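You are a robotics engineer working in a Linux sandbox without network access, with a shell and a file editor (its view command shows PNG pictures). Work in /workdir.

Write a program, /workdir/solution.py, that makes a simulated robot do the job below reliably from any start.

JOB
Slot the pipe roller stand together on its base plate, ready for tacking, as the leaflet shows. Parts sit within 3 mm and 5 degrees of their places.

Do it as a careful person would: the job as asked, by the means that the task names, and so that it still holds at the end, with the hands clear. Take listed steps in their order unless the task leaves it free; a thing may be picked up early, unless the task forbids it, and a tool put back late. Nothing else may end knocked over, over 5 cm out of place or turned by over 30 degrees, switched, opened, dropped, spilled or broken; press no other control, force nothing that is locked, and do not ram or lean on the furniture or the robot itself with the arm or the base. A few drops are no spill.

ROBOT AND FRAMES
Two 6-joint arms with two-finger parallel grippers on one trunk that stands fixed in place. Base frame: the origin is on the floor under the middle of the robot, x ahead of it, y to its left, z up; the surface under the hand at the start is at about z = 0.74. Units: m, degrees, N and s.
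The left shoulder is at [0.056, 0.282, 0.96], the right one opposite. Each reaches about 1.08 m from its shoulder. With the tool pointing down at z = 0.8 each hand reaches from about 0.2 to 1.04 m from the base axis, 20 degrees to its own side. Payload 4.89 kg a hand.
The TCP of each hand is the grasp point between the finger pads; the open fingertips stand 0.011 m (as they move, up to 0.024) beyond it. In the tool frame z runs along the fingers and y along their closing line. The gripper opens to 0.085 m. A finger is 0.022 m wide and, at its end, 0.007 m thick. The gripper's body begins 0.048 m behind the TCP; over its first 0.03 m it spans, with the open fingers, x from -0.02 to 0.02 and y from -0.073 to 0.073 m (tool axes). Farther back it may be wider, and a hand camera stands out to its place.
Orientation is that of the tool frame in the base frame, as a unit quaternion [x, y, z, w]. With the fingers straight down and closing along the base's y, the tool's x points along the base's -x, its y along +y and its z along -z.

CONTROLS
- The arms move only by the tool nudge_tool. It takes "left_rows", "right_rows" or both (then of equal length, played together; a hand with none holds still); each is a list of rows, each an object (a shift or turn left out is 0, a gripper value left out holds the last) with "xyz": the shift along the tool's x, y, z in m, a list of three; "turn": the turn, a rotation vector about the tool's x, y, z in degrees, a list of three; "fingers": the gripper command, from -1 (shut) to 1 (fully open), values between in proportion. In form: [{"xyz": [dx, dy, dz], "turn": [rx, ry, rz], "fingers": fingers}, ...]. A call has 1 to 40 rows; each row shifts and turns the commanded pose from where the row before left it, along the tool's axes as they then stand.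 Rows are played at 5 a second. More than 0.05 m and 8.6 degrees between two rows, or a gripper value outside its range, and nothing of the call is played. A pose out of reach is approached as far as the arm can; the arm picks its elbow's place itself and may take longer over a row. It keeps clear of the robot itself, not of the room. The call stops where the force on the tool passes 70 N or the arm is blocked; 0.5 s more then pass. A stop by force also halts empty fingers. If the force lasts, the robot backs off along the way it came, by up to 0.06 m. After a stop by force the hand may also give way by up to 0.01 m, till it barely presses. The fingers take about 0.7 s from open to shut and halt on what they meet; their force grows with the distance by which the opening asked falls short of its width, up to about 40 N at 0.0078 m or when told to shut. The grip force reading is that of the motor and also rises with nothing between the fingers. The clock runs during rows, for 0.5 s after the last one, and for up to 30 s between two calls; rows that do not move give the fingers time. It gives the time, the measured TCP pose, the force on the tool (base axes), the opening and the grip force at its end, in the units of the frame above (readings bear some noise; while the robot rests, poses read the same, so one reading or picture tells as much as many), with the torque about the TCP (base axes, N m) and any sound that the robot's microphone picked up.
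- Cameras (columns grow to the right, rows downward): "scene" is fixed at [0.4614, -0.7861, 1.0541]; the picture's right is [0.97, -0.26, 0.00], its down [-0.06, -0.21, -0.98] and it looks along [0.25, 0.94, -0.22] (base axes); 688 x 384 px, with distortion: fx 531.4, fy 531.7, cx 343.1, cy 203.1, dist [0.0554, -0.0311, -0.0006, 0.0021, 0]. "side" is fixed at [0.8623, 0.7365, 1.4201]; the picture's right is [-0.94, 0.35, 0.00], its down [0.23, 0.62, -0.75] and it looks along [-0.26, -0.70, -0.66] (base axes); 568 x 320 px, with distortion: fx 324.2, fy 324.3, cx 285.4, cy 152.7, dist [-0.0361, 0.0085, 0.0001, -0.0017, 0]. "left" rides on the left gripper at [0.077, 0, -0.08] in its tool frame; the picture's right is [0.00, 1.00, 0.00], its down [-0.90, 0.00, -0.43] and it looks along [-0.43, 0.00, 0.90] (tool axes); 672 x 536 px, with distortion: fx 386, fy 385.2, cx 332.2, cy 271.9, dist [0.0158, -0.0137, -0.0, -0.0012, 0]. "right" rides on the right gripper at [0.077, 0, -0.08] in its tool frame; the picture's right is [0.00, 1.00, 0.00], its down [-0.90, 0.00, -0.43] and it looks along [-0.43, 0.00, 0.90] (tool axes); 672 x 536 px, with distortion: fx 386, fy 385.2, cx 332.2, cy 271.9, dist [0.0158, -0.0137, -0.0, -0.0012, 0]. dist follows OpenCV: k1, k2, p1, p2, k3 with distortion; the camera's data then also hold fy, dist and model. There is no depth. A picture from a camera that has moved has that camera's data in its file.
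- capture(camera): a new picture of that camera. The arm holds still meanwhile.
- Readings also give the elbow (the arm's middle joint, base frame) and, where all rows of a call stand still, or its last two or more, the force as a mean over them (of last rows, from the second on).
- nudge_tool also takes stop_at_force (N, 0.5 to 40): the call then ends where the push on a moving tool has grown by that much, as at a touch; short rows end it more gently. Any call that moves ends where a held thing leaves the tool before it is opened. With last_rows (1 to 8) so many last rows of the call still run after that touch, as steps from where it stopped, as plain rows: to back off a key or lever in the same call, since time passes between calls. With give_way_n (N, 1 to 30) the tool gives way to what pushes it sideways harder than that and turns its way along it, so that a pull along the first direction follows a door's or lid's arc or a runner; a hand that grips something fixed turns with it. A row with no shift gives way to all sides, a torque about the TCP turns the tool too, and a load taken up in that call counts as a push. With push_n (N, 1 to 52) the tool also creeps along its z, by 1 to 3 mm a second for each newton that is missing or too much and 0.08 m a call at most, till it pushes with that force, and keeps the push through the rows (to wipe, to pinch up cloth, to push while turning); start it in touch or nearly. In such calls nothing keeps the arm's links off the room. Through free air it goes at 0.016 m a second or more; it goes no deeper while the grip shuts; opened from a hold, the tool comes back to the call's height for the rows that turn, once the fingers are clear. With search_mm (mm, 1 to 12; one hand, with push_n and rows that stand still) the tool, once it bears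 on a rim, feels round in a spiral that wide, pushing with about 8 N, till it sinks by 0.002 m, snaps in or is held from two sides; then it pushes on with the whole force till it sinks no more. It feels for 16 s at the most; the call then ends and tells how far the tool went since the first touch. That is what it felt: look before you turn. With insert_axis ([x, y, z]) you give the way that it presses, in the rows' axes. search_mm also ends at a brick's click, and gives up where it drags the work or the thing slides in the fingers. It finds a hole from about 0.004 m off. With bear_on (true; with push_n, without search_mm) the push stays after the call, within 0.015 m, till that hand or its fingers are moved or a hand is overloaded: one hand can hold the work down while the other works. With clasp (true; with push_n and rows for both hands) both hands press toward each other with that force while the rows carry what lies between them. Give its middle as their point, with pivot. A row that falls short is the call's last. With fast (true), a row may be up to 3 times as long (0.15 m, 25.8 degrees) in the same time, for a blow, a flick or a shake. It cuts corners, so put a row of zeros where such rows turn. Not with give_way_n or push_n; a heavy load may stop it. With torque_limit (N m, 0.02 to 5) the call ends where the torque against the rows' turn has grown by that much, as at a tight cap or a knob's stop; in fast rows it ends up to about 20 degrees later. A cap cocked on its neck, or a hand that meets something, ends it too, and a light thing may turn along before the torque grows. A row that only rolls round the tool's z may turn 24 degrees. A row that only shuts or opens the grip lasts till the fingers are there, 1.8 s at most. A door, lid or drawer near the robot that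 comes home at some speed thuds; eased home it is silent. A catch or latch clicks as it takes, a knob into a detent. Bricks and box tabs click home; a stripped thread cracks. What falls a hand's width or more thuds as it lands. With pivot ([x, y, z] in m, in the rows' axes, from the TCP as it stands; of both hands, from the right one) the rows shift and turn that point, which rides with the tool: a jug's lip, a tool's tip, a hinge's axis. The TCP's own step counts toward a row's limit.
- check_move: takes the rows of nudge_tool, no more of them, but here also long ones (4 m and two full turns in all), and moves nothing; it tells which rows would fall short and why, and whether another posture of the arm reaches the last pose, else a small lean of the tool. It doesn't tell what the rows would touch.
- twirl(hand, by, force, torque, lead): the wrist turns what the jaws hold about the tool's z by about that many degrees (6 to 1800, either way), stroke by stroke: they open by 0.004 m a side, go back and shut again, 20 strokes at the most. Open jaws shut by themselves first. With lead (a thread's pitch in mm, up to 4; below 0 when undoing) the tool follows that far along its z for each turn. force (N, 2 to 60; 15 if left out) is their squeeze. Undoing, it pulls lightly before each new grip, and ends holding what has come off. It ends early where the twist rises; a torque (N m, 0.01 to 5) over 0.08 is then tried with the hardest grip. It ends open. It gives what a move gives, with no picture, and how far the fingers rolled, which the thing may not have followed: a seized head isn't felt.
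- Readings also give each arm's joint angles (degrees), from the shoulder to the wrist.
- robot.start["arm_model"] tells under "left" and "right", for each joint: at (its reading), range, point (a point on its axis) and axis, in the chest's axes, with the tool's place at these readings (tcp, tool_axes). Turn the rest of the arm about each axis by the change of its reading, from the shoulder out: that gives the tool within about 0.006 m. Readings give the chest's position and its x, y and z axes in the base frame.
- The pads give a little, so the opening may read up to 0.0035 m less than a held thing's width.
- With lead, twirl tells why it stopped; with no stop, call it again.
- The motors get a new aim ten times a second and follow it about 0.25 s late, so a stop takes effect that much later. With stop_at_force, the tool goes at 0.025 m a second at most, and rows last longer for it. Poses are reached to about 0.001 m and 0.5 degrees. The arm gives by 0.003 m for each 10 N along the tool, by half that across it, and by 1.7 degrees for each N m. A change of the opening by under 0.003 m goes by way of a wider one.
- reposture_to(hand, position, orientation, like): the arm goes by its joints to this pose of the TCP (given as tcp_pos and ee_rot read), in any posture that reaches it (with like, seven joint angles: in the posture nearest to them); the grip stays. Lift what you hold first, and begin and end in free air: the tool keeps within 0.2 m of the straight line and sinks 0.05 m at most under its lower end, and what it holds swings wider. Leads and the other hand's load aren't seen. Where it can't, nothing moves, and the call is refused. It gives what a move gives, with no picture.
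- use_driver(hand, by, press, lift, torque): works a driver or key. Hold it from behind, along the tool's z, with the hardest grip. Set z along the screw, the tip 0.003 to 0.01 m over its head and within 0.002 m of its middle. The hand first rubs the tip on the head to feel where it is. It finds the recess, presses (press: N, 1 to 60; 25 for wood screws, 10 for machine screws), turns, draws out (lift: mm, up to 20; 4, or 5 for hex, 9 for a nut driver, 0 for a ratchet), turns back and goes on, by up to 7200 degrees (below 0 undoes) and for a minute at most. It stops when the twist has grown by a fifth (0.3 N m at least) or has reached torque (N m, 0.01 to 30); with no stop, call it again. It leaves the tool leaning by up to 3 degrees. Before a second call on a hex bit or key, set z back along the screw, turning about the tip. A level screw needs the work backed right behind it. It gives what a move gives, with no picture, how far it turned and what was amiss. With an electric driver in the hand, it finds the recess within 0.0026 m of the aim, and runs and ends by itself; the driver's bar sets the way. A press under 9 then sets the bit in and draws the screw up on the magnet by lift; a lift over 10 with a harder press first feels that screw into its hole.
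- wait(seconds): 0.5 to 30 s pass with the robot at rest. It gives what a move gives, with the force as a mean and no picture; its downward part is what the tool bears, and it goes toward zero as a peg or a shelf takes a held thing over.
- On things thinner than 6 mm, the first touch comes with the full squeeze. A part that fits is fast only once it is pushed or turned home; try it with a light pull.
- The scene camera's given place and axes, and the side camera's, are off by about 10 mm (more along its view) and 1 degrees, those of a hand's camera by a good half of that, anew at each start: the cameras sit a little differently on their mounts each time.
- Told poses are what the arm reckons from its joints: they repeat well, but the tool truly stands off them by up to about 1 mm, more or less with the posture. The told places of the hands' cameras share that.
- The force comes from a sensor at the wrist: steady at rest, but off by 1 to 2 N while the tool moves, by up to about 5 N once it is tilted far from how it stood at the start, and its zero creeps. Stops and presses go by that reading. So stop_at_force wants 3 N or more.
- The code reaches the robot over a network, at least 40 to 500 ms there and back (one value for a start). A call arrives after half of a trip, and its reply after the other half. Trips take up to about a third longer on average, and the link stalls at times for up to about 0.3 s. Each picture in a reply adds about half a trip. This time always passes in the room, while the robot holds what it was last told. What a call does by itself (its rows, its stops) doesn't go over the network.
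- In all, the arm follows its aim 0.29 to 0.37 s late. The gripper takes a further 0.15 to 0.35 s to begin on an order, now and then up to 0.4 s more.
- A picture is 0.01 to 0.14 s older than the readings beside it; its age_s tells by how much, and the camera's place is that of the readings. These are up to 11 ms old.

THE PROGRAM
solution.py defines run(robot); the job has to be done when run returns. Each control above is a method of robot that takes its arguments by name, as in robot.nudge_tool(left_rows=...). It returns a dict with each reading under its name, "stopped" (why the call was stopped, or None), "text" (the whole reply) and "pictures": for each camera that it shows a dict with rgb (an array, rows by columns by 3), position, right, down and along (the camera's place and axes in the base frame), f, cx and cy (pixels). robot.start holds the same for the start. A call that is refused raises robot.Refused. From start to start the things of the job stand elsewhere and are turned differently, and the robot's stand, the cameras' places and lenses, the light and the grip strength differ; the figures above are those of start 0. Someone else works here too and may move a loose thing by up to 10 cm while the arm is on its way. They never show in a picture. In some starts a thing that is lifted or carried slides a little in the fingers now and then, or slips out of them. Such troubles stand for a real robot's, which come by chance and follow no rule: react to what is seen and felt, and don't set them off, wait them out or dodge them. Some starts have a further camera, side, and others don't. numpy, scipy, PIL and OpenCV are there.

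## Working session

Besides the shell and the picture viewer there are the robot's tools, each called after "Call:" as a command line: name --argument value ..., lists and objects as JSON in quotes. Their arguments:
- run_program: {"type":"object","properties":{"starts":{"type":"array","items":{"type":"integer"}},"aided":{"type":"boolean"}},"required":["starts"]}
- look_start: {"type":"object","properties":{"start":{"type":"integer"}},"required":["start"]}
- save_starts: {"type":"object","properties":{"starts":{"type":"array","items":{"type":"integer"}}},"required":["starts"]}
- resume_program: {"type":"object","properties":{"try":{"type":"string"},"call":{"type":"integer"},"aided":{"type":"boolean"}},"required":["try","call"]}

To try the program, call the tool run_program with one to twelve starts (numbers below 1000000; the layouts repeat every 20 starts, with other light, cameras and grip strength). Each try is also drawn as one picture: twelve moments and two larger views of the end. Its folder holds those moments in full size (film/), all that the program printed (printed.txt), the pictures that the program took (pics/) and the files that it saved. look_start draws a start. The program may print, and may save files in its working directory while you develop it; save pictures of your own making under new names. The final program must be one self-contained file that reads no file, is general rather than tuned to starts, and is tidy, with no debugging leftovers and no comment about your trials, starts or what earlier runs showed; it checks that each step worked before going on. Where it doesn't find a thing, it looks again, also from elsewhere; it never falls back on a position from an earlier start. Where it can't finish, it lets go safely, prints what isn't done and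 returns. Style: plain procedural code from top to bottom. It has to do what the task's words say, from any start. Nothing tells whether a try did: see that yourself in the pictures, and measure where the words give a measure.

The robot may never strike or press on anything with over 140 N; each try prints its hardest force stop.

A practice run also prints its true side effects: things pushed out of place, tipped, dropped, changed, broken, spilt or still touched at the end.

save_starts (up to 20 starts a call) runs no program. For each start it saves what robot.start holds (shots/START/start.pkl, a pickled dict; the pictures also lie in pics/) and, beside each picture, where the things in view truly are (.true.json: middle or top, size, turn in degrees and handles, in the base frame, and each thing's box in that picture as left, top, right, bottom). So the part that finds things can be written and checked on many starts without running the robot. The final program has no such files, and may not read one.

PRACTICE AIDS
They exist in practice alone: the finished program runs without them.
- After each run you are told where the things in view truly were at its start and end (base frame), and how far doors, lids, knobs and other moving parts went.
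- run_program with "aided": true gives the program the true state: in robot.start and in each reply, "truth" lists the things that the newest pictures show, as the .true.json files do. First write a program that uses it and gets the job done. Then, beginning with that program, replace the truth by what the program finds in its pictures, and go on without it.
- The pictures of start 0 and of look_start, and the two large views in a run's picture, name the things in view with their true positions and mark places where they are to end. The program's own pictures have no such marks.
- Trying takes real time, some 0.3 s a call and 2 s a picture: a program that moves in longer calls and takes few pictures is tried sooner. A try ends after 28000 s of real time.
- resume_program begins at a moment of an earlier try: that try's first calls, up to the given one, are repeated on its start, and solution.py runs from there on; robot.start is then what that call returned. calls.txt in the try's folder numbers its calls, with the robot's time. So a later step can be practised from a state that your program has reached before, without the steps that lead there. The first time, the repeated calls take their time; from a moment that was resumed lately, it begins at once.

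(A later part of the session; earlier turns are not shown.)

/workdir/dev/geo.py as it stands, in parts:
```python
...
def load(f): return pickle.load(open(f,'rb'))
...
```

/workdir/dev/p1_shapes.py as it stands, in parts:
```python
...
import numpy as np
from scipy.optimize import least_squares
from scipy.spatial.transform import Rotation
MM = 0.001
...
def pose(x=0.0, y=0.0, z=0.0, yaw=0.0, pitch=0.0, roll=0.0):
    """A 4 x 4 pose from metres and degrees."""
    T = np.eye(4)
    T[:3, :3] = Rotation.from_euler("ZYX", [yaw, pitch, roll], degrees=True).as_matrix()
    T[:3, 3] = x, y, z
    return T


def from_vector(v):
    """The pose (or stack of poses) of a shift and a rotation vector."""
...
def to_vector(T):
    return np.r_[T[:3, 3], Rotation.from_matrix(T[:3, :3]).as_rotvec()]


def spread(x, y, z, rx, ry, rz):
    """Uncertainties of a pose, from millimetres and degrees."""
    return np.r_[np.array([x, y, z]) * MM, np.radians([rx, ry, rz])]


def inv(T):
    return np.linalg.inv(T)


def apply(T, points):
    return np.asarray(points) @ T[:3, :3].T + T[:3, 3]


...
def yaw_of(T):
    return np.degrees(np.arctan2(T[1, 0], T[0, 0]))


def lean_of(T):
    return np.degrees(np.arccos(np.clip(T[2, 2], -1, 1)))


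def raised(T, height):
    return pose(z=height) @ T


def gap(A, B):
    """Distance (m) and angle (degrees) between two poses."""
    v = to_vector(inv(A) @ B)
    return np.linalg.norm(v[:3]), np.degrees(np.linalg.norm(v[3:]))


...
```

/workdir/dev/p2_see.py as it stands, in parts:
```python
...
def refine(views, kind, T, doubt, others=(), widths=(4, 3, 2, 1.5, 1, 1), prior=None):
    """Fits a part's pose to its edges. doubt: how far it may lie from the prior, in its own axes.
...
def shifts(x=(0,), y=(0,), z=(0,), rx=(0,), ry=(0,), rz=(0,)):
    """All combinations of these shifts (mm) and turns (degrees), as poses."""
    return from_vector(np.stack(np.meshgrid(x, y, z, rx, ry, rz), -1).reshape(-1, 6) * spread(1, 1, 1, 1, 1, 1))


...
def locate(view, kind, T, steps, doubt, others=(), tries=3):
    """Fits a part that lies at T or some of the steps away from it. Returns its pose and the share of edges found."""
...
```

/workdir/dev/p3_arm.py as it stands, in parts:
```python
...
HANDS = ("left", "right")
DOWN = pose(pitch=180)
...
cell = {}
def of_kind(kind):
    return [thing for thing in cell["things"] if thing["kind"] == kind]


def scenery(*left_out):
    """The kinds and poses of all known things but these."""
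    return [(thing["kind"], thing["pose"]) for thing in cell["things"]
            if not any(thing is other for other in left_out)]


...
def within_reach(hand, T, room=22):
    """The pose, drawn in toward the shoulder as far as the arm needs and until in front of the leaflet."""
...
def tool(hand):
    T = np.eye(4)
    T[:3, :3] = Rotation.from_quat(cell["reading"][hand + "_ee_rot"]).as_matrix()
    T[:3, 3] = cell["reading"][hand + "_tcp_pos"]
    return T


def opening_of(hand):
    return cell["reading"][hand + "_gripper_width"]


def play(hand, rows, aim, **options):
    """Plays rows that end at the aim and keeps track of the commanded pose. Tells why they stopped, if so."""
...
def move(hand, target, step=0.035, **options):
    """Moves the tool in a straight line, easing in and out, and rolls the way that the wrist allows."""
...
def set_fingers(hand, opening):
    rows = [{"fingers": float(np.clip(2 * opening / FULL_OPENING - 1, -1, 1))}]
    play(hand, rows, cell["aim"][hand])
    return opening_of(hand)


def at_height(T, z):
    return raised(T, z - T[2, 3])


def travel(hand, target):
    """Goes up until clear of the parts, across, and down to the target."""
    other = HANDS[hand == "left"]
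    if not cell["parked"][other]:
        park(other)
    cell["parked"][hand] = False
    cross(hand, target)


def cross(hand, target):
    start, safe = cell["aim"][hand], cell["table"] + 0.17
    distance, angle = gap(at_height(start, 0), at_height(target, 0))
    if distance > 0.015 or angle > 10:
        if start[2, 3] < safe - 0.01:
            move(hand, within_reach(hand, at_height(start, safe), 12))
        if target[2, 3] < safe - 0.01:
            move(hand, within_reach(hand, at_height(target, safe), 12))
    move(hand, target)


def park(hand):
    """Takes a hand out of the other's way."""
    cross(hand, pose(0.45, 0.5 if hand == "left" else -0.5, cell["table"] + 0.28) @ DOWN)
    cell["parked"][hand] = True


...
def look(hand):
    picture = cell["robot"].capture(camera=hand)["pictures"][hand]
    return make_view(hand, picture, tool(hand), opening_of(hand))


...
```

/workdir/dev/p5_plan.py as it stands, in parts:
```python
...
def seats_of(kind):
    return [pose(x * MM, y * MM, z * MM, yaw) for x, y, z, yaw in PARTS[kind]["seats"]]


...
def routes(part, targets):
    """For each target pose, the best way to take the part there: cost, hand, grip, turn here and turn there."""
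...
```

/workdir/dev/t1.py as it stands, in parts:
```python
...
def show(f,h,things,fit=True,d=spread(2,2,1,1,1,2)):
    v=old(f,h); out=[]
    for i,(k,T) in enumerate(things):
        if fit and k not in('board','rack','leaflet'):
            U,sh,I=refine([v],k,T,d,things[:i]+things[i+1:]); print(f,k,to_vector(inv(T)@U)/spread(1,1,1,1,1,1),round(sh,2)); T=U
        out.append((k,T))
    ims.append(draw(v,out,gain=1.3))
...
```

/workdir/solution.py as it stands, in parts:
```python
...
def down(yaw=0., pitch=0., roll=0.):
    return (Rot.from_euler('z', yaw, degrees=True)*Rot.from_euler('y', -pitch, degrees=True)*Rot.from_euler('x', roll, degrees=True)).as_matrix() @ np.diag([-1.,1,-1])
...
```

```bash
cd /workdir/dev; python - <<'E'
s=open('p3_arm.py').read()
old=s[s.index('def travel(hand, target):'):s.index('def park(hand):')]
new='''def travel(hand, target):
    """Sends the other hand out of the way, then crosses to the target. Tells why it stopped, if so."""
    other = HANDS[hand == "left"]
    if not cell["parked"][other]:
        park(other)
    cell["parked"][hand] = False
    return cross(hand, target)


def cross(hand, target):
    """Goes up until clear of the parts, across, and down to the target."""
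    start, safe = cell["aim"][hand], cell["table"] + 0.17
    distance, angle = gap(at_height(start, 0), at_height(target, 0))
    way = [within_reach(hand, at_height(T, safe), 12) for T in (start, target)
           if T[2, 3] < safe - 0.01 and (distance > 0.015 or angle > 10)]
    for T in way + [target]:
        if move(hand, T):
            return cell["reading"]["stopped"]


'''
s=s.replace(old,new)
open('p3_arm.py','w').write(s)
E
cat > p6_job.py <<'E'


# ---------------------------------------------------------------- the job

STANDING = {"plate": spread(6, 6, 0.7, 0.15, 0.15, 3), "nut": spread(6, 6, 0.7, 1, 1, 30),
            "cheek": spread(6, 6, 0.7, 1, 0.3, 3), "web": spread(6, 6, 0.7, 1, 0.3, 3),
            "roller": spread(6, 6, 0.7, 0, 0.5, 3), "handle": spread(6, 6, 0.7, 1.5, 0.5, 3)}
HELD = {"nut": spread(3, 0.3, 3, 0.5, 5, 1), "cheek": spread(4, 0.3, 4, 0.2, 4, 0.2),
        "web": spread(4, 0.3, 4, 0.2, 4, 0.2), "roller": spread(4, 0.5, 4, 0, 4, 0.5),
        "handle": spread(4, 1.5, 4, 2, 4, 0.5)}
SEEN = 0.45


def plate_pose():
    return of_kind("plate")[0]["pose"]


def set_pose(thing, T):
    """Notes where a thing is; the parts that sit on the plate go with it."""
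    thing["pose"] = T
    for part in cell["things"]:
        if "seat" in part:
            part["pose"] = plate_pose() @ part["seat"]


def sight(view, thing):
    """Fits a thing that stands about where it was last seen, and tells whether it is there."""
    kind, span = thing["kind"], np.arange(-6, 6.1, 1.2)
    turns = np.arange(-24, 31, 6) if kind == "nut" else np.arange(-3, 3.1, 0.75)
    T, share = locate(view, kind, thing["pose"], shifts(x=span, y=span, rz=turns), STANDING[kind], scenery(thing))
    if share > SEEN:
        set_pose(thing, T)
    return share > SEEN


def sight_held(view, part, held):
    """The pose in the tool frame of a part that may have slid in the fingers, or None where it isn't seen."""
    kind = part["kind"]
    steps = shifts(x=np.arange(-4, 4.1, 1), z=np.arange(-8, 3.1, 1), ry=np.arange(-8, 8.1, 1))
    T, share = locate(view, kind, view["tool"] @ held, steps, HELD[kind])
    part["pose"] = T
    return inv(view["tool"]) @ T if share > SEEN else None


def viewpoint(hand, point, distance, yaw=0, pitch=0, roll=0):
    """The tool pose from which the hand's camera looks at a point."""
    turn = pose(pitch=pitch, roll=roll) @ pose(yaw=yaw) @ DOWN
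    aimed = apply(turn @ cell["mount"][hand], [0, 0, distance])
    return within_reach(hand, pose(*(point - aimed)) @ turn)


def calibrate(hand):
    """Finds how the camera truly sits on the hand, from several views of the plate."""
    plate, told, sightings = of_kind("plate")[0], cell["mount"][hand], []
    for yaw, pitch, roll in ((0, 0, 0), (0, 20, 0), (-60, 0, 15), (-120, 0, 0), (0, -15, 0), (60, 0, -15), (120, 0, 0)):
        travel(hand, viewpoint(hand, plate_pose()[:3, 3], 0.27, yaw, pitch, roll))
        view = look(hand)
        span = np.arange(-14, 14.1, 2)
        T, share = locate(view, "plate", plate_pose(), shifts(x=span, y=span, z=(-8, -4, 0, 4, 8), rz=(-2, -1, 0, 1, 2)),
                          spread(10, 10, 10, 1.5, 1.5, 3), scenery(plate))
        T, share, _ = refine([view], "plate", T, spread(10, 10, 10, 2, 2, 2), scenery(plate), (3, 2, 1.5, 1, 1, 1))
        if share < 0.6:
            continue
        sightings.append((view["tool"], inv(view["camera"]) @ T))
        level = pose(*T[:2, 3], cell["table"] + 8 * MM, yaw_of(T))

        def misfit(v):
            mount, place = told @ from_vector(v[:6]), level @ from_vector(v[6:])
            errors = [to_vector(inv(tool_pose) @ place @ inv(seen) @ inv(mount)) / spread(.3, .3, .3, .1, .1, .1)
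                      for tool_pose, seen in sightings]
            return np.r_[np.ravel(errors), v / np.r_[spread(6, 6, 6, .7, .7, .7), spread(50, 50, 1, .1, .1, 20)]]

        v = least_squares(misfit, np.zeros(12), x_scale=MM).x
        cell["mount"][hand] = told @ from_vector(v[:6])
        set_pose(plate, level @ from_vector(v[6:]))
    cell["calibrated"][hand] = len(sightings) >= 5 and np.abs(misfit(v)).max() < 6
    return cell["calibrated"][hand]


def holds(hand, kind):
    return abs(opening_of(hand) / MM - PARTS[kind]["width"] + 0.3) < 2


def pick(part, route):
    """Takes hold of a part, and tells whether it is in the fingers."""
    hand, sizes = route["hand"], PARTS[part["kind"]]
    grip = route["here"] @ route["grip"]
    set_fingers(hand, sizes["approach"] * MM)
    if travel(hand, raised(part["pose"] @ grip, HOVER)) or not sight(look(hand), part):
        return False
    move(hand, raised(part["pose"] @ grip, 0.04))
    if not move(hand, part["pose"] @ grip, step=0.004, stop_at_force=6):
        set_fingers(hand, 0)
        if holds(hand, part["kind"]):
            move(hand, raised(cell["aim"][hand], HOVER), step=0.012)
            return holds(hand, part["kind"])
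        set_fingers(hand, sizes["approach"] * MM)
    move(hand, raised(cell["aim"][hand], HOVER))
    return False


def feel_home(hand):
    """Presses the held part down and lets the tool feel round for the opening."""
    downward = tool(hand)[:3, :3].T @ [0, 0, -1]
    play(hand, [{"xyz": [0, 0, 0]}] * 2, cell["aim"][hand], push_n=15, search_mm=2.5, insert_axis=downward.tolist())


def place(part, route, seat):
    """Lowers the held part into its seat and lets go once it is down. Tells whether it did."""
    hand, kind = route["hand"], part["kind"]
    held, seat, clear = inv(route["grip"]), seat @ route["there"], PARTS[kind]["clear"] * MM
    if travel(hand, raised(plate_pose() @ seat @ inv(held), clear + 0.025)):
        return False
    for attempt in range(3):
        for _ in range(2):
            view = look(hand)
            held = sight_held(view, part, held)
            if held is None or not sight(view, of_kind("plate")[0]):
                return False
            goal = plate_pose() @ seat @ inv(held)
            move(hand, raised(goal, clear))
        move(hand, raised(goal, -3 * MM), step=0.0015, stop_at_force=8)
        if not holds(hand, kind):
            return False
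        if tool(hand)[2, 3] - goal[2, 3] > 1.5 * MM:
            feel_home(hand)
        if tool(hand)[2, 3] - goal[2, 3] < 1.5 * MM:
            set_fingers(hand, PARTS[kind]["release"] * MM)
            move(hand, raised(cell["aim"][hand], HOVER), step=0.02)
            part["pose"] = plate_pose() @ seat
            return True
        move(hand, raised(cell["aim"][hand], clear + goal[2, 3] - tool(hand)[2, 3]), step=0.01)
    return False


def is_seated(view, part, seat):
    """Checks in a picture that a part sits in its place."""
    sight(view, of_kind("plate")[0])
    T, share = locate(view, part["kind"], plate_pose() @ seat, shifts(z=np.arange(-1, 9)),
                      spread(2, 2, 4, 0 if part["kind"] == "roller" else 3, 3, 3), scenery(part))
    distance, angle = gap(T, plate_pose() @ seat)
    part["pose"] = T
    return share > SEEN and distance < 2.5 * MM and angle < 4


def next_transfer(kind):
    """The loose part to take next, its seat and its route."""
    loose = [part for part in of_kind(kind) if "seat" not in part]
    taken = [part["seat"][:3, 3] for part in of_kind(kind) if "seat" in part]
    seats = [seat for seat in seats_of(kind) if all(np.linalg.norm(seat[:3, 3] - p) > 0.01 for p in taken)]
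    table = [routes(part, [plate_pose() @ seat for seat in seats]) for part in loose]
    cost = np.array([[min(route["cost"], 99) for route in row] for row in table])
    pairs = [(i, j) for i, j in zip(*linear_sum_assignment(cost)) if cost[i, j] < 99]
    if not pairs:
        return None
    i, j = min(pairs, key=lambda pair: (apply(inv(plate_pose()), loose[pair[0]]["pose"][:3, 3])[2] < 0, cost[pair]))
    return loose[i], seats[j], table[i][j]


def fit_all(kind):
    for _ in range(len(seats_of(kind)) + 3):
        if sum("seat" in part for part in of_kind(kind)) == len(seats_of(kind)):
            return True
        transfer = next_transfer(kind)
        if transfer:
            part, seat, route = transfer
            if pick(part, route) and place(part, route, seat):
                if is_seated(look(route["hand"]), part, seat @ route["there"]):
                    part["seat"] = inv(plate_pose()) @ part["pose"]
                    continue
            if holds(route["hand"], kind):
                return False
        find_again(kind)
    return False


def run(robot):
    begin(robot)
    survey()
    for hand in HANDS:
        calibrate(hand)
    for kind in PARTS:
        if not fit_all(kind):
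            print("Not done:", kind)
            break
    for hand in HANDS:
        park(hand)
E
sed -i 's/from scipy.optimize import least_squares/from scipy.optimize import least_squares, linear_sum_assignment/' p1_shapes.py
cat > hook_log.py <<'E'


# ================= development hooks
import pickle as _pk, time as _tm, traceback as _tb
np.set_printoptions(precision=2, suppress=True, linewidth=220)
_L = {'f': None, 'views': [], 'truth': None, 'n': 0}
def _log(*a):
    if _L['f'] is None: _L['f'] = open('log.txt', 'w')
    print('%6.1f' % cell.get('reading', {}).get('t', 0), *a, file=_L['f'], flush=True)
def _v(T): return to_vector(T) / spread(1, 1, 1, 1, 1, 1)
class _Proxy:
    def __init__(s, r): s.r = r; s.start = r.start; s.Refused = r.Refused
    def __getattr__(s, n):
        f = getattr(s.r, n)
        def g(**k):
            r = f(**k); _L['n'] += 1
            if 'truth' in r and r['truth'] and n == 'capture': _L['truth'] = r['truth']
            if n == 'nudge_tool':
                h = 'left' if 'left_rows' in k else 'right'
                o = {a: b for a, b in k.items() if 'rows' not in a and a != 'insert_axis'}
                if o or r['stopped'] or 'fingers' in k[h + '_rows'][0]:
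                    _log('  #%d' % _L['n'], h, o, 'p', np.array(r[h + '_tcp_pos']) * 1000, 'F', r[h + '_force'], 'w', r[h + '_gripper_width'], (r['stopped'] or '')[:150])
                    if 'search_mm' in k or 'push_n' in k: _log('     ', r['text'].split('\n')[0][:400])
            elif n != 'capture': _log('  #%d' % _L['n'], n, k, r.get('stopped'))
            return r
        return g
def _wrap(name, show):
    f = globals()[name]
    def g(*a, **k):
        t = _tm.process_time(); r = f(*a, **k); s = show(r, *a, **k)
        if s is not None: _log(name, s, '[%.1fs]' % (_tm.process_time() - t))
        return r
    globals()[name] = g
def _look(r, hand):
    _L['views'].append({'hand': hand, 'tool': r['tool'], 'opening': r['opening'], 'mount': cell['mount'][hand], 'calibrated': cell['calibrated'][hand], 'lens': r['lens'],
                        'things': [dict(t) for t in cell['things']], 'truth': _L['truth'], 'call': _L['n'], 'fits': []})
    r['index'] = len(_L['views']) - 1
    cv2.imwrite('v%03d.png' % r['index'], _L['rgb'][..., ::-1])
_mv = make_view
def make_view(hand, picture, T, opening):
    _L['rgb'] = picture['rgb']; return _mv(hand, picture, T, opening)
def _locate(r, view, kind, T, *a, **k):
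    if 'index' in view: _L['views'][view['index']]['fits'].append((kind, T, r[0], r[1]))
    return 'v%s %s d=%s share %.2f' % (view.get('index'), kind, _v(inv(T) @ r[0]), r[1])
_wrap('look', _look); _wrap('locate', _locate)
_wrap('calibrate', lambda r, h: '%s %s mount %s plate %s' % (h, r, _v(inv(_L['m0'][h]) @ cell['mount'][h]), _v(plate_pose())))
def _route(r, kind):
    if not r: return 'none'
    p, s, q = r
    return '%s at %s -> %s %s cost %.1f lean %.0f' % (kind, p['pose'][:3, 3] * 1000, s[:2, 3] * 1000, q['hand'], q['cost'], 180 - lean_of(q['grip']))
_wrap('next_transfer', _route)
for _n in ('pick', 'place', 'is_seated'): _wrap(_n, lambda r, *a: '==> %s' % bool(r))
_begin = begin
def begin(robot):
    _begin(robot); _L['m0'] = dict(cell['mount'])
_run = run
def run(robot):
    t = _tm.time()
    try: _run(_Proxy(robot))
    except Exception:
        _log(_tb.format_exc()); print(_tb.format_exc()[-600:])
    finally:
        _pk.dump({'views': _L['views'], 'things': cell.get('things'), 'mount': cell.get('mount')}, open('views.pkl', 'wb'))
        print('t=%.0f real=%.0f views=%d' % (cell['reading']['t'], _tm.time() - t, len(_L['views'])))
E
cat > hook_truth.py <<'E'


_KIND={'coppered weld nut':'nut','cross web':'web','loop handle':'handle','notched side cheek':'cheek','orange roller':'roller','slotted base plate':'plate'}
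def _from_truth(ts):
    out=[]
    for t in ts:
        x,y,z=t['centre']; k=_KIND.get(t['name'])
        if k=='plate': T=pose(x,y,z+.004,t['yaw'])
        elif k=='nut': T=pose(x,y,z-.0035,t['yaw']+90)
        elif k=='web': T=pose(x,y,z-.0185,t['yaw'])
        elif k=='cheek': T=pose(x,y,z-.0305,t['yaw'])
        elif k=='handle': T=pose(x,y,z-.0265,t['yaw']+90)
        elif k=='roller': T=pose(x,y,z,t['yaw']+90)
        elif 'leaflet' in t['name']: k='leaflet'; T=pose(x-.0965,y-.003,.74,-88)
        else: continue
        out.append({'kind':k,'pose':T})
    return out
def _all_truth():
    seen={}
    for c in cell['robot'].start['pictures']:
        for t in cell['robot'].capture(camera=c)['truth']: seen[(t['name'],tuple(t['centre']))]=t
    return list(seen.values())
def survey():
    out=_from_truth(cell['robot'].start['truth'])
    w=[t['pose'][:3,3] for t in out if t['kind'] in('web','cheek')]
    if len(w)==5: out.append({'kind':'rack','pose':pose(*np.mean(w,0)[:2],.75,90)})
    w=[t['pose'][:3,3] for t in out if t['kind']=='roller']
    if len(w)==2: out.append({'kind':'board','pose':pose(*(np.mean(w,0)[:2]-[.065,0]),.752)})
    cell['things']=out
def find_again(kind):
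    for h in HANDS: park(h)
    ts=_all_truth()
    for t in ts:
        if _KIND.get(t['name']) in (kind,'plate'): _log('   truth',{k:v for k,v in t.items() if k not in('box','size')})
    out=_from_truth([t for t in ts if t.get('tilt',0)<10 or kind=='roller'])
    for t in out:
        if t['kind']=='plate' and gap(t['pose'],plate_pose())[0]>0.003: set_pose(of_kind('plate')[0],t['pose'])
    seated=[p for p in of_kind(kind) if 'seat' in p]
    cell['things']=[t for t in cell['things'] if t['kind']!=kind or 'seat' in t]+[t for t in out if t['kind']==kind and all(gap(t['pose'],p['pose'])[0]>0.006 for p in seated)]
E
cat > build.sh <<'E'
#!/bin/bash
cd /workdir/dev
case $1 in
 aided) cat p[0-9]_*.py hook_truth.py hook_log.py > ../solution.py;;
 log) cat p[0-9]_*.py hook_log.py > ../solution.py;;
 final) cat p[0-9]_*.py > ../solution.py;;
esac
python -m py_compile ../solution.py && wc -l ../solution.py
E
chmod +x build.sh; ./build.sh aided; python -c "
import pickle
s=pickle.load(open('/workdir/shots/0/start.pkl','rb')); print(s.keys())"; grep -h -i -A3 leaflet /workdir/shots/0/pics/000_scene.true.json | head; python -c "
import json;print(json.load(open('/workdir/shots/0/pics/000_scene.true.json')).keys())"
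```

```text
966 ../solution.py
dict_keys(['stopped', 'text', 't', 'left_tcp_pos', 'left_ee_rot', 'left_force', 'left_torque', 'left_gripper_width', 'left_grasp_force', 'left_joint angles', 'left_elbow', 'right_tcp_pos', 'right_ee_rot', 'right_force', 'right_torque', 'right_gripper_width', 'right_grasp_force', 'right_joint angles', 'right_elbow', 'chest position', 'chest axes', 'pictures', 'arm_model'])
dict_keys(['time_s', 'things'])
```

Call:
run_program --starts '[0]' --aided true

```text
start 0: the program ran to its end; ended at 753 s after 331 calls; force stops 0; side effects: none; picture: runs/008_start0/film.png
truly, at the start (base frame, m): slotted base plate middle [0.669, 0.126, 0.744], turned 17.0 degrees; cross web middle [0.626, 0.35, 0.775], turned -90.0 degrees; cross web middle [0.668, 0.35, 0.775], turned -90.0 degrees; cross web middle [0.71, 0.35, 0.775], turned -90.0 degrees; notched side cheek middle [0.752, 0.35, 0.787], turned -90.0 degrees; notched side cheek middle [0.794, 0.35, 0.787], turned -90.0 degrees; orange roller middle [0.77, -0.199, 0.777], turned -90.0 degrees; loop handle middle [0.655, -0.175, 0.779], turned -90.0 degrees; orange roller middle [0.77, -0.309, 0.777], turned -90.0 degrees; loop handle middle [0.655, -0.23, 0.779], turned -90.0 degrees; coppered weld nut middle [0.757, -0.073, 0.747], turned -86.0 degrees; coppered weld nut middle [0.674, -0.023, 0.747], turned -108.0 degrees; coppered weld nut middle [0.584, -0.056, 0.747], turned 146.0 degrees; coppered weld nut middle [0.551, -0.16, 0.747], turned -69.0 degrees
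truly, at the end (base frame, m): slotted base plate middle [0.669, 0.126, 0.744], turned 18.0 degrees; cross web middle [0.593, 0.101, 0.766], turned -72.0 degrees; cross web middle [0.669, 0.126, 0.766], turned -72.0 degrees; cross web middle [0.745, 0.15, 0.766], turned -73.0 degrees; notched side cheek middle [0.678, 0.099, 0.778], turned 18.0 degrees; notched side cheek middle [0.661, 0.152, 0.778], turned 18.0 degrees; orange roller middle [0.624, 0.112, 0.803], turned -163.0 degrees; loop handle middle [0.785, 0.162, 0.775], turned -162.0 degrees; orange roller middle [0.715, 0.141, 0.803], turned -163.0 degrees; loop handle middle [0.553, 0.088, 0.775], turned -162.0 degrees; coppered weld nut middle [0.571, 0.032, 0.751], turned -102.0 degrees; coppered weld nut middle [0.768, 0.218, 0.751], turned -163.0 degrees; coppered weld nut middle [0.803, 0.106, 0.751], turned 137.0 degrees; coppered weld nut middle [0.535, 0.145, 0.751], turned -103.0 degrees
t=753 real=1056 views=68
```

```bash
cd /workdir; head -c 14000 runs/008_start0/log.txt
```

```text
   6.6 locate v0 plate d=[ 0.54 -2.18 -3.22  0.55 -0.41  0.15] share 0.84 [0.3s]
   9.5 locate v1 plate d=[-0.11 -0.25  0.43  0.03  0.05  0.06] share 0.78 [0.2s]
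  13.9 locate v2 plate d=[-3.78  3.14 -0.73  0.03 -0.07  0.  ] share 0.82 [0.3s]
  18.2 locate v3 plate d=[-0.24 -0.33 -0.08 -0.06 -0.03 -0.01] share 0.83 [0.3s]
  25.1 locate v4 plate d=[-0.07  0.26 -0.07  0.19 -0.02  0.02] share 0.87 [0.2s]
  30.7 locate v5 plate d=[ 0.06 -0.01  0.12  0.12 -0.02 -0.07] share 0.82 [0.2s]
  35.0 locate v6 plate d=[-0.01  0.47  0.05 -0.05  0.04  0.04] share 0.85 [0.3s]
  35.0 calibrate left True mount [ 4.75  1.71 -3.12  0.17 -0.61 -0.4 ] plate [669.54 125.86 748.16   0.01  -0.01  17.27] [2.9s]
  46.1 locate v7 plate d=[-0.99  0.06  5.16 -0.08 -0.85  0.25] share 0.88 [0.2s]
  48.9 locate v8 plate d=[ 0.1  -0.16  1.76  0.11  0.04 -0.02] share 0.85 [0.3s]
  53.4 locate v9 plate d=[-1.88  1.09 -0.13  0.09  0.1   0.02] share 0.88 [0.2s]
  57.6 locate v10 plate d=[-0.48 -0.15 -0.05 -0.04  0.07 -0.03] share 0.88 [0.2s]
  63.3 locate v11 plate d=[ 0.03 -0.08 -0.07  0.01  0.05  0.05] share 0.90 [0.2s]
  67.8 locate v12 plate d=[-0.29 -0.02  0.13  0.01  0.01 -0.06] share 0.87 [0.2s]
  72.0 locate v13 plate d=[ 0.16  0.35 -0.12 -0.06 -0.03  0.04] share 0.89 [0.2s]
  72.0 calibrate right True mount [ 1.49  2.17  4.88  0.77 -0.21  0.05] plate [669.25 126.02 748.45   0.03   0.    17.38] [2.8s]
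  72.0 next_transfer nut at [757.  -73.  743.5] -> [-122.  -59.] right cost 1.2 lean 0 [4.5s]
  72.0   #33 right {} p [688.8  90.7 917.5] F [-0.4, 0.3, 0.4] w 0.0335 
  86.2 locate v14 nut d=[ 0.77  0.48  0.28 -0.14  0.13 -0.83] share 0.83 [0.1s]
  88.4   #38 right {'stop_at_force': 6} p [757.7 -72.8 769.7] F [0.1, -0.2, 0.7] w 0.0335 
  91.4   #39 right {} p [757.6 -72.8 769.7] F [0.3, -0.5, 0.7] w 0.0189 
  95.7 pick ==> True [0.2s]
 103.6 locate v15 nut d=[-0.32  0.11  0.57 -0.06  0.26 -0.06] share 0.83 [0.0s]
 103.6 locate v15 plate d=[ 0.38 -0.03  0.23  0.01 -0.   -0.02] share 0.88 [0.1s]
 105.9 locate v16 nut d=[-0.28  0.01  0.31 -0.03  0.23 -0.11] share 0.90 [0.0s]
 105.9 locate v16 plate d=[ 0.03 -0.12 -0.08  0.   -0.02  0.  ] share 0.87 [0.1s]
 107.3   #48 right {'stop_at_force': 8} p [571.1  32.9 773.6] F [0.2, -0.3, 1.2] w 0.0189 stopped in row 11 (right hand): the force on the tool changed by as much as was asked; the commanded pose now lies on the row's line, as far along as 
 110.4   #49 right {} p [571.1  32.9 773.6] F [-0.2, -0.6, 0.4] w 0.0279 
 114.3 place ==> True [0.4s]
 114.3 locate v17 plate d=[-0.21  0.   -0.18 -0.01  0.01  0.02] share 0.87 [0.1s]
 114.3 locate v17 nut d=[ 0.28 -0.07 -0.05 -0.27 -0.1   0.38] share 0.82 [0.1s]
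 114.3 is_seated ==> True [0.1s]
 114.3 next_transfer nut at [584.  -56.  743.5] -> [122. -59.] left cost 1.2 lean 0 [2.2s]
 114.3   #52 left {} p [ 449.5  499.7 1019.8] F [0.2, -0.1, 0.5] w 0.0344 
 133.4 locate v18 nut d=[-0.34  0.74  0.01  0.1  -0.23 -0.39] share 0.74 [0.1s]
 135.7   #59 left {'stop_at_force': 6} p [585.  -56.6 769. ] F [0.8, -0.1, 0.2] w 0.0344 
 138.6   #60 left {} p [584.9 -56.6 769. ] F [0.4, 0.1, 0.4] w 0.0189 
 143.1 pick ==> True [0.2s]
 145.5   #63 left {} p [585.  -56.7 909.8] F [0.2, 0.5, 0.7] w 0.0 stopped in row 1 (left hand): the held thing left the tool; the commanded pose is now the measured one
 146.3 place ==> False [0.0s]
 152.6    truth {'name': 'slotted base plate', 'centre': [0.669, 0.126, 0.744], 'yaw': 17.0, 'tilt': 0, 'foot_top_z': [0.74, 0.748]}
 152.6    truth {'name': 'coppered weld nut', 'centre': [0.571, 0.033, 0.751], 'yaw': -102.0, 'tilt': 0, 'foot_top_z': [0.744, 0.759]}
 152.6    truth {'name': 'coppered weld nut', 'centre': [0.674, -0.023, 0.747], 'yaw': -108.0, 'tilt': 0, 'foot_top_z': [0.74, 0.755]}
 152.6    truth {'name': 'coppered weld nut', 'centre': [0.584, -0.057, 0.747], 'yaw': 146.0, 'tilt': 0, 'foot_top_z': [0.74, 0.755]}
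 152.6    truth {'name': 'coppered weld nut', 'centre': [0.551, -0.16, 0.747], 'yaw': -69.0, 'tilt': 0, 'foot_top_z': [0.74, 0.755]}
 152.6 next_transfer nut at [584.  -57.  743.5] -> [122. -59.] left cost 1.2 lean 0 [2.1s]
 152.6   #70 left {} p [ 449.6  500.2 1020.1] F [1.1, 0.3, 0.8] w 0.0341 
 164.3 locate v19 nut d=[-0.01  0.92  0.06 -0.06 -0.13 -0.19] share 0.74 [0.1s]
 166.7   #75 left {'stop_at_force': 6} p [585.6 -57.  769.3] F [1.3, 0.0, 1.1] w 0.0341 
 169.5   #76 left {} p [585.5 -57.  769.3] F [1.0, -0.2, 1.1] w 0.0189 
 173.8 pick ==> True [0.2s]
 181.9 locate v20 nut d=[-0.72  0.17  0.38 -0.11 -0.61 -0.14] share 0.91 [0.0s]
 181.9 locate v20 plate d=[ 0.18  0.44 -0.1  -0.02  0.01 -0.09] share 0.78 [0.1s]
 184.2 locate v21 nut d=[-0.31  0.03  0.4   0.   -0.03 -0.12] share 0.86 [0.0s]
 184.2 locate v21 plate d=[ 0.28  0.1  -0.11 -0.01 -0.03 -0.01] share 0.76 [0.1s]
 185.7   #85 left {'stop_at_force': 8} p [804.5 106.  773.4] F [-1.4, 0.6, 7.0] w 0.0189 
 188.6   #86 left {} p [804.6 106.  773.4] F [0.4, 0.3, 1.4] w 0.0279 
 193.0 place ==> True [0.4s]
 193.0 locate v22 plate d=[-0.15 -0.19  0.03 -0.01  0.01  0.01] share 0.81 [0.1s]
 193.0 locate v22 nut d=[-0.03  0.14  0.68 -0.09 -1.46  0.34] share 0.80 [0.1s]
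 193.0 is_seated ==> True [0.1s]
 193.0 next_transfer nut at [ 551.  -160.   743.5] -> [-122.   59.] left cost 1.3 lean 0 [1.1s]
 193.0   #89 left {} p [804.7 105.9 840. ] F [0.3, -0.1, 0.7] w 0.0341 
 204.2 locate v23 nut d=[ 0.46 -0.54  0.04  0.06 -0.06 -0.59] share 0.73 [0.1s]
 206.4   #95 left {'stop_at_force': 6} p [ 551.6 -160.   768.8] F [0.3, 0.0, 1.0] w 0.0341 
 209.2   #96 left {} p [ 551.5 -159.9  768.8] F [0.0, 0.4, 1.2] w 0.0192 
 213.7 pick ==> True [0.2s]
 222.1 locate v24 nut d=[-0.28  0.14  0.79 -0.04  0.14 -0.39] share 0.82 [0.0s]
 222.1 locate v24 plate d=[-0.53 -1.03  0.04 -0.01 -0.02 -0.05] share 0.80 [0.1s]
 224.3 locate v25 nut d=[-0.73  0.03  0.72  0.01  0.95 -0.17] share 0.73 [0.0s]
 224.3 locate v25 plate d=[ 0.06  0.28  0.04 -0.   -0.01  0.01] share 0.77 [0.1s]
 225.7   #105 left {'stop_at_force': 8} p [535.6 145.4 773.3] F [0.9, 0.4, 1.6] w 0.0192 stopped in row 10 (left hand): the force on the tool changed by as much as was asked; the commanded pose now lies on the row's line, as far along as t
 228.2   #106 left {} p [535.6 145.4 773.3] F [0.6, 0.3, 0.8] w 0.0279 
 232.1 place ==> True [0.4s]
 232.1 locate v26 plate d=[ 0.17  0.14  0.04  0.   -0.02 -0.03] share 0.79 [0.1s]
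 232.1 locate v26 nut d=[ 0.13 -0.24 -0.27 -0.43 -0.53 -0.31] share 0.78 [0.1s]
 232.1 is_seated ==> True [0.1s]
 232.1 next_transfer nut at [674.  -23.  743.5] -> [122.  59.] left cost 1.4 lean 0 [0.4s]
 232.1   #109 left {} p [535.5 145.6 843. ] F [0.6, -0.8, 0.7] w 0.0341 
 241.9 locate v27 nut d=[ 0.61  0.54  0.1   0.05 -0.01  0.65] share 0.73 [0.1s]
 244.1   #115 left {'stop_at_force': 6} p [675.1 -22.9 769.1] F [0.8, 0.2, 1.3] w 0.0341 
 246.9   #116 left {} p [675.  -22.9 769.1] F [0.6, 0.0, 1.0] w 0.0192 
 248.4   #117 left {} p [675.  -23.2 838.6] F [-0.8, -0.2, 1.2] w 0.0 stopped in row 11 (left hand): the held thing left the tool; the commanded pose is now the measured one
 251.3 pick ==> False [0.2s]
 260.1    truth {'name': 'slotted base plate', 'centre': [0.669, 0.126, 0.744], 'yaw': 17.0, 'tilt': 0, 'foot_top_z': [0.74, 0.748]}
 260.1    truth {'name': 'coppered weld nut', 'centre': [0.571, 0.033, 0.751], 'yaw': -102.0, 'tilt': 0, 'foot_top_z': [0.744, 0.759]}
 260.1    truth {'name': 'coppered weld nut', 'centre': [0.676, -0.016, 0.747], 'yaw': -102.0, 'tilt': 0, 'foot_top_z': [0.74, 0.755]}
 260.1    truth {'name': 'coppered weld nut', 'centre': [0.803, 0.106, 0.751], 'yaw': 137.0, 'tilt': 0, 'foot_top_z': [0.744, 0.759]}
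 260.1    truth {'name': 'coppered weld nut', 'centre': [0.535, 0.145, 0.751], 'yaw': -103.0, 'tilt': 0, 'foot_top_z': [0.744, 0.759]}
 260.1 next_transfer nut at [676.  -16.  743.5] -> [122.  59.] left cost 1.4 lean 0 [0.4s]
 260.1   #125 left {} p [ 450.1  500.5 1019.6] F [0.6, -0.5, 0.5] w 0.0341 
 270.0 locate v28 nut d=[ 0.55  0.47  0.21  0.25 -0.23  0.65] share 0.79 [0.1s]
 272.2   #130 left {'stop_at_force': 6} p [677.3 -15.6 769.9] F [-0.1, 0.1, 1.0] w 0.0341 
 275.0   #131 left {} p [677.3 -15.6 769.9] F [0.0, 0.0, 1.2] w 0.0189 
 279.5 pick ==> True [0.2s]
 287.6 locate v29 nut d=[-0.82  0.11 -0.14 -0.01  0.79 -0.11] share 0.82 [0.0s]
 287.6 locate v29 plate d=[ 0.01  0.53 -0.19 -0.01  0.01  0.12] share 0.85 [0.1s]
 289.9 locate v30 nut d=[-0.42 -0.01  0.34 -0.    0.46  0.12] share 0.66 [0.0s]
 289.9 locate v30 plate d=[-0.06  0.3   0.18 -0.01  0.   -0.11] share 0.81 [0.1s]
 291.3   #140 left {'stop_at_force': 8} p [768.5 218.2 773.6] F [0.2, -0.3, 2.5] w 0.0189 stopped in row 11 (left hand): the force on the tool changed by as much as was asked; the commanded pose now lies on the row's line, as far along as t
 294.6   #141 left {} p [768.5 218.4 773.7] F [0.2, 0.8, 0.8] w 0.0279 
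 298.6 place ==> True [0.4s]
 298.6 locate v31 plate d=[ 0.13 -0.39 -0.06 -0.02  0.02  0.1 ] share 0.82 [0.1s]
 298.6 locate v31 nut d=[-0.26  0.28  1.47  1.   -1.41  0.37] share 0.74 [0.1s]
 298.6 is_seated ==> True [0.2s]
 298.6 next_transfer cheek at [752.  350.  756.5] -> [  0. -28.] left cost 0.5 lean 0 [0.3s]
 298.6   #144 left {} p [768.6 218.2 843.6] F [-0.1, -0.2, 0.1] w 0.022 
 307.3 locate v32 cheek d=[-0.05  0.09  0.8  -0.3  -0.05 -0.29] share 0.82 [0.1s]
 309.5   #150 left {'stop_at_force': 6} p [752.1 350.8 798.8] F [-0.5, -0.4, 1.3] w 0.022 
 312.5   #151 left {} p [752.2 350.8 798.7] F [0.6, -0.2, 1.2] w 0.0047 
 317.0 pick ==> True [0.3s]
 326.2 locate v33 cheek d=[ 0.07  0.26 -0.45  0.32  0.68 -0.22] share 0.75 [0.1s]
 326.2 locate v33 plate d=[-0.12 -0.07 -0.    0.01  0.02 -0.01] share 0.89 [0.1s]
 328.4 locate v34 cheek d=[ 0.13  0.11 -1.19  0.09 -0.49  0.06] share 0.71 [0.1s]
 328.4 locate v34 plate d=[ 0.05  0.23 -0.11 -0.    0.01  0.01] share 0.88 [0.1s]
 329.9   #160 left {'stop_at_force': 8} p [677.4  99.5 789.6] F [-1.3, 0.0, 2.5] w 0.0047 
 333.3   #161 left {} p [677.4  99.4 788.8] F [-0.3, 0.2, 0.2] w 0.0161 
 337.0 place ==> True [0.5s]
 337.0 locate v35 plate d=[ 0.21 -0.09  0.25  0.02 -0.01 -0.07] share 0.82 [0.1s]
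 337.0 locate v35 cheek d=[ 0.44 -0.22  0.16 -0.29 -0.03  0.06] share 0.84 [0.1s]
 337.0 is_seated ==> True [0.2s]
 337.0 next_transfer cheek at [794.  350.  756.5] -> [ 0. 28.] left cost -0.2 lean 0 [0.1s]
 337.0   #164 left {} p [677.4  99.4 858.8] F [0.2, 0.0, 0.5] w 0.022 
 347.6 locate v36 cheek d=[-0.51  0.5   0.99 -0.15  0.04 -0.25] share 0.79 [0.1s]
 349.9   #170 left {'stop_at_force': 6} p [794.8 350.4 799. ] F [-0.5, -0.3, 0.9] w 0.022 
 352.7   #171 left {} p [794.6 350.4 799. ] F [-0.5, 0.1, 0.8] w 0.0047 
 357.2 pick ==> True [0.3s]
 366.3 locate v37 cheek d=[-0.14  0.22 -1.46  0.05  0.22 -0.18] share 0.71 [0.1s]
 366.3 locate v37 plate d=[-0.67 -0.11 -0.24  0.02  0.05 -0.02] share 0.92 [0.1s]
 368.6 locate v38 cheek d=[ 0.17  0.07  1.58  0.08  0.18 -0.02] share 0.69 [0.1s]
 368.6 locate v38 plate d=[ 0.04  0.07  0.17  0.02  0.03 -0.  ] share 0.88 [0.1s]
 370.1   #180 left {'stop_at_force': 8} p [660.9 152.6 789.7] F [0.0, 0.1, -0.5] w 0.0047 stopped in row 12 (left hand): the force on the tool changed by as much as was asked; the commanded pose now lies on the row's line, as far along as t
 373.5   #181 left {} p [660.9 152.6 789.8] F [-1.2, 0.8, 0.9] w 0.0161 
 377.8 place ==> True [0.5s]
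 377.8 locate v39 plate d=[ 0.24 -0.23 -0.1   0.01 -0.05 -0.01] share 0.91 [0.1s]
 377.8 locate v39 cheek d=[ 0.39 -0.6   0.31 -0.57 -0.06  0.06] share 0.86 [0.1s]
 377.8 is_seated ==> True [0.3s]
 377.8 next_transfer web at [626.  350.  756.5] -> [-80.   0.] left cost -0.0 lean 0 [0.9s]
 377.8   #184 left {} p [660.8 152.5 859.8] F [-0.9, 0.2, 0.6] w 0.022 
 389.2 locate v40 web d=[ 0.25  0.02 -0.3  -0.55 -0.01 -0.2 ] share 0.95 [0.1s]
 391.5   #190 left {'stop_at_force': 6} p [626.4 350.2 796.9] F [-0.3, 0.9, 0.9] w 0.022 
 394.4   #191 left {} p [626.3 350.2 796.9] F [-0.9, 0.5, 0.5] w 0.0047 
 398.8 pick ==> True [0.2s]
 406.5 locate v41 web d=[ 0.2   0.27 -0.66  0.03  0.2  -0.14] share 0.69 [0.1s]
 406.5 locate v41 plate d=[ 0.84 -0.53  0.2   0.   -0.03 -0.01] share 0.77 [0.1s]
 408.9 locate v42 web d=[-0.18  0.04  0.8  -0.05  0.57 -0.07] share 0.76 [0.1s]
 408.9 locate v42 plate d=[-0.59  0.53  0.01  0.03 -0.02  0.19] share 0.83 [0.1s]
 410.3   #200 left {'stop_at_force': 8} p [593.  102.  788.3] F [0.3, 0.5, -0.9] w 0.0047 stopped in row 36 (left hand): the force on the tool changed by as much as was asked; the commanded pose now lies on the row's line, as far along as t
 418.5   #201 left {} p [592.9 102.  788.4] F [0.1, 0.1, 0.6] w 0.0161 
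 422.4 place ==> True [0.6s]
 422.4 locate v43 plate d=[ 0.14 -0.22  0.06  0.01 -0.04 -0.08] share 0.78 [0.1s]
 422.4 locate v43 web d=[-0.04 -0.35  0.38 -0.23 -0.02 -0.02] share 0.92 [0.1s]
 422.4 is_seated ==> True [0.2s]
 422.4 next_transfer web at [668.  350.  756.5] -> [0. 0.] left cost -0.0 lean 0 [0.3s]
 422.4   #204 left {} p [592.3 102.1 857.9] F [-0.4, -0.2, 0.5] w 0.022 
 432.2 locate v44 web d=[-0.13  0.02 -0.13 -0.45 -0.03 -0.29] share 0.94 [0.1s]
 434.5   #210 left {'stop_at_force': 6} p [667.8 349.3 796. ] F [-1.1, 0.4, 0.6] w 0.022 
 437.2   #211 left {} p [667.9 349.4 795.9] F [0.2, -1.3, 0.1] w 0.0047 
 441.6 pick ==> True [0.2s]
 449.1 locate v45 web d=[ 0.17  0.24  0.62  0.04 -0.46 -0.07] share 0.65 [0.1s]
 449.1 locate v45 plate d=[-0.3   0.24 -0.3  -0.01  0.04  0.04] share 0.85 [0.1s]
 451.4 locate v46 web d=[-0.74  0.13  2.75  0.06  0.22 -0.11] share 0.64 [0.1s]
 451.4 locate v46 plate d=[-0.02  0.09  0.2  -0.   -0.02  0.02] share 0.82 [0.1s]
 453.0   #220 left {'stop_at_force': 8} p [669.3 125.3 786.9] F [0.5, 0.0, 0.6] w 0.0047 stopped in row 36 (left hand): the force on the tool changed by as much as was asked; the commanded pose now lies on the row's line, as far along as t
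 460.8   #221 left {'push_n': 15, 'search_mm': 2.5} p [669.7 125.2 786.5] F [0.3, 0.3, 9.5] w 0.0053 
 460.8       t: 478.3
 478.3   #222 left {} p [669.7 125.2 786.6] F [0.1, 0.3, 1.0] w 0.0161 
 483.1 place ==> True 
```

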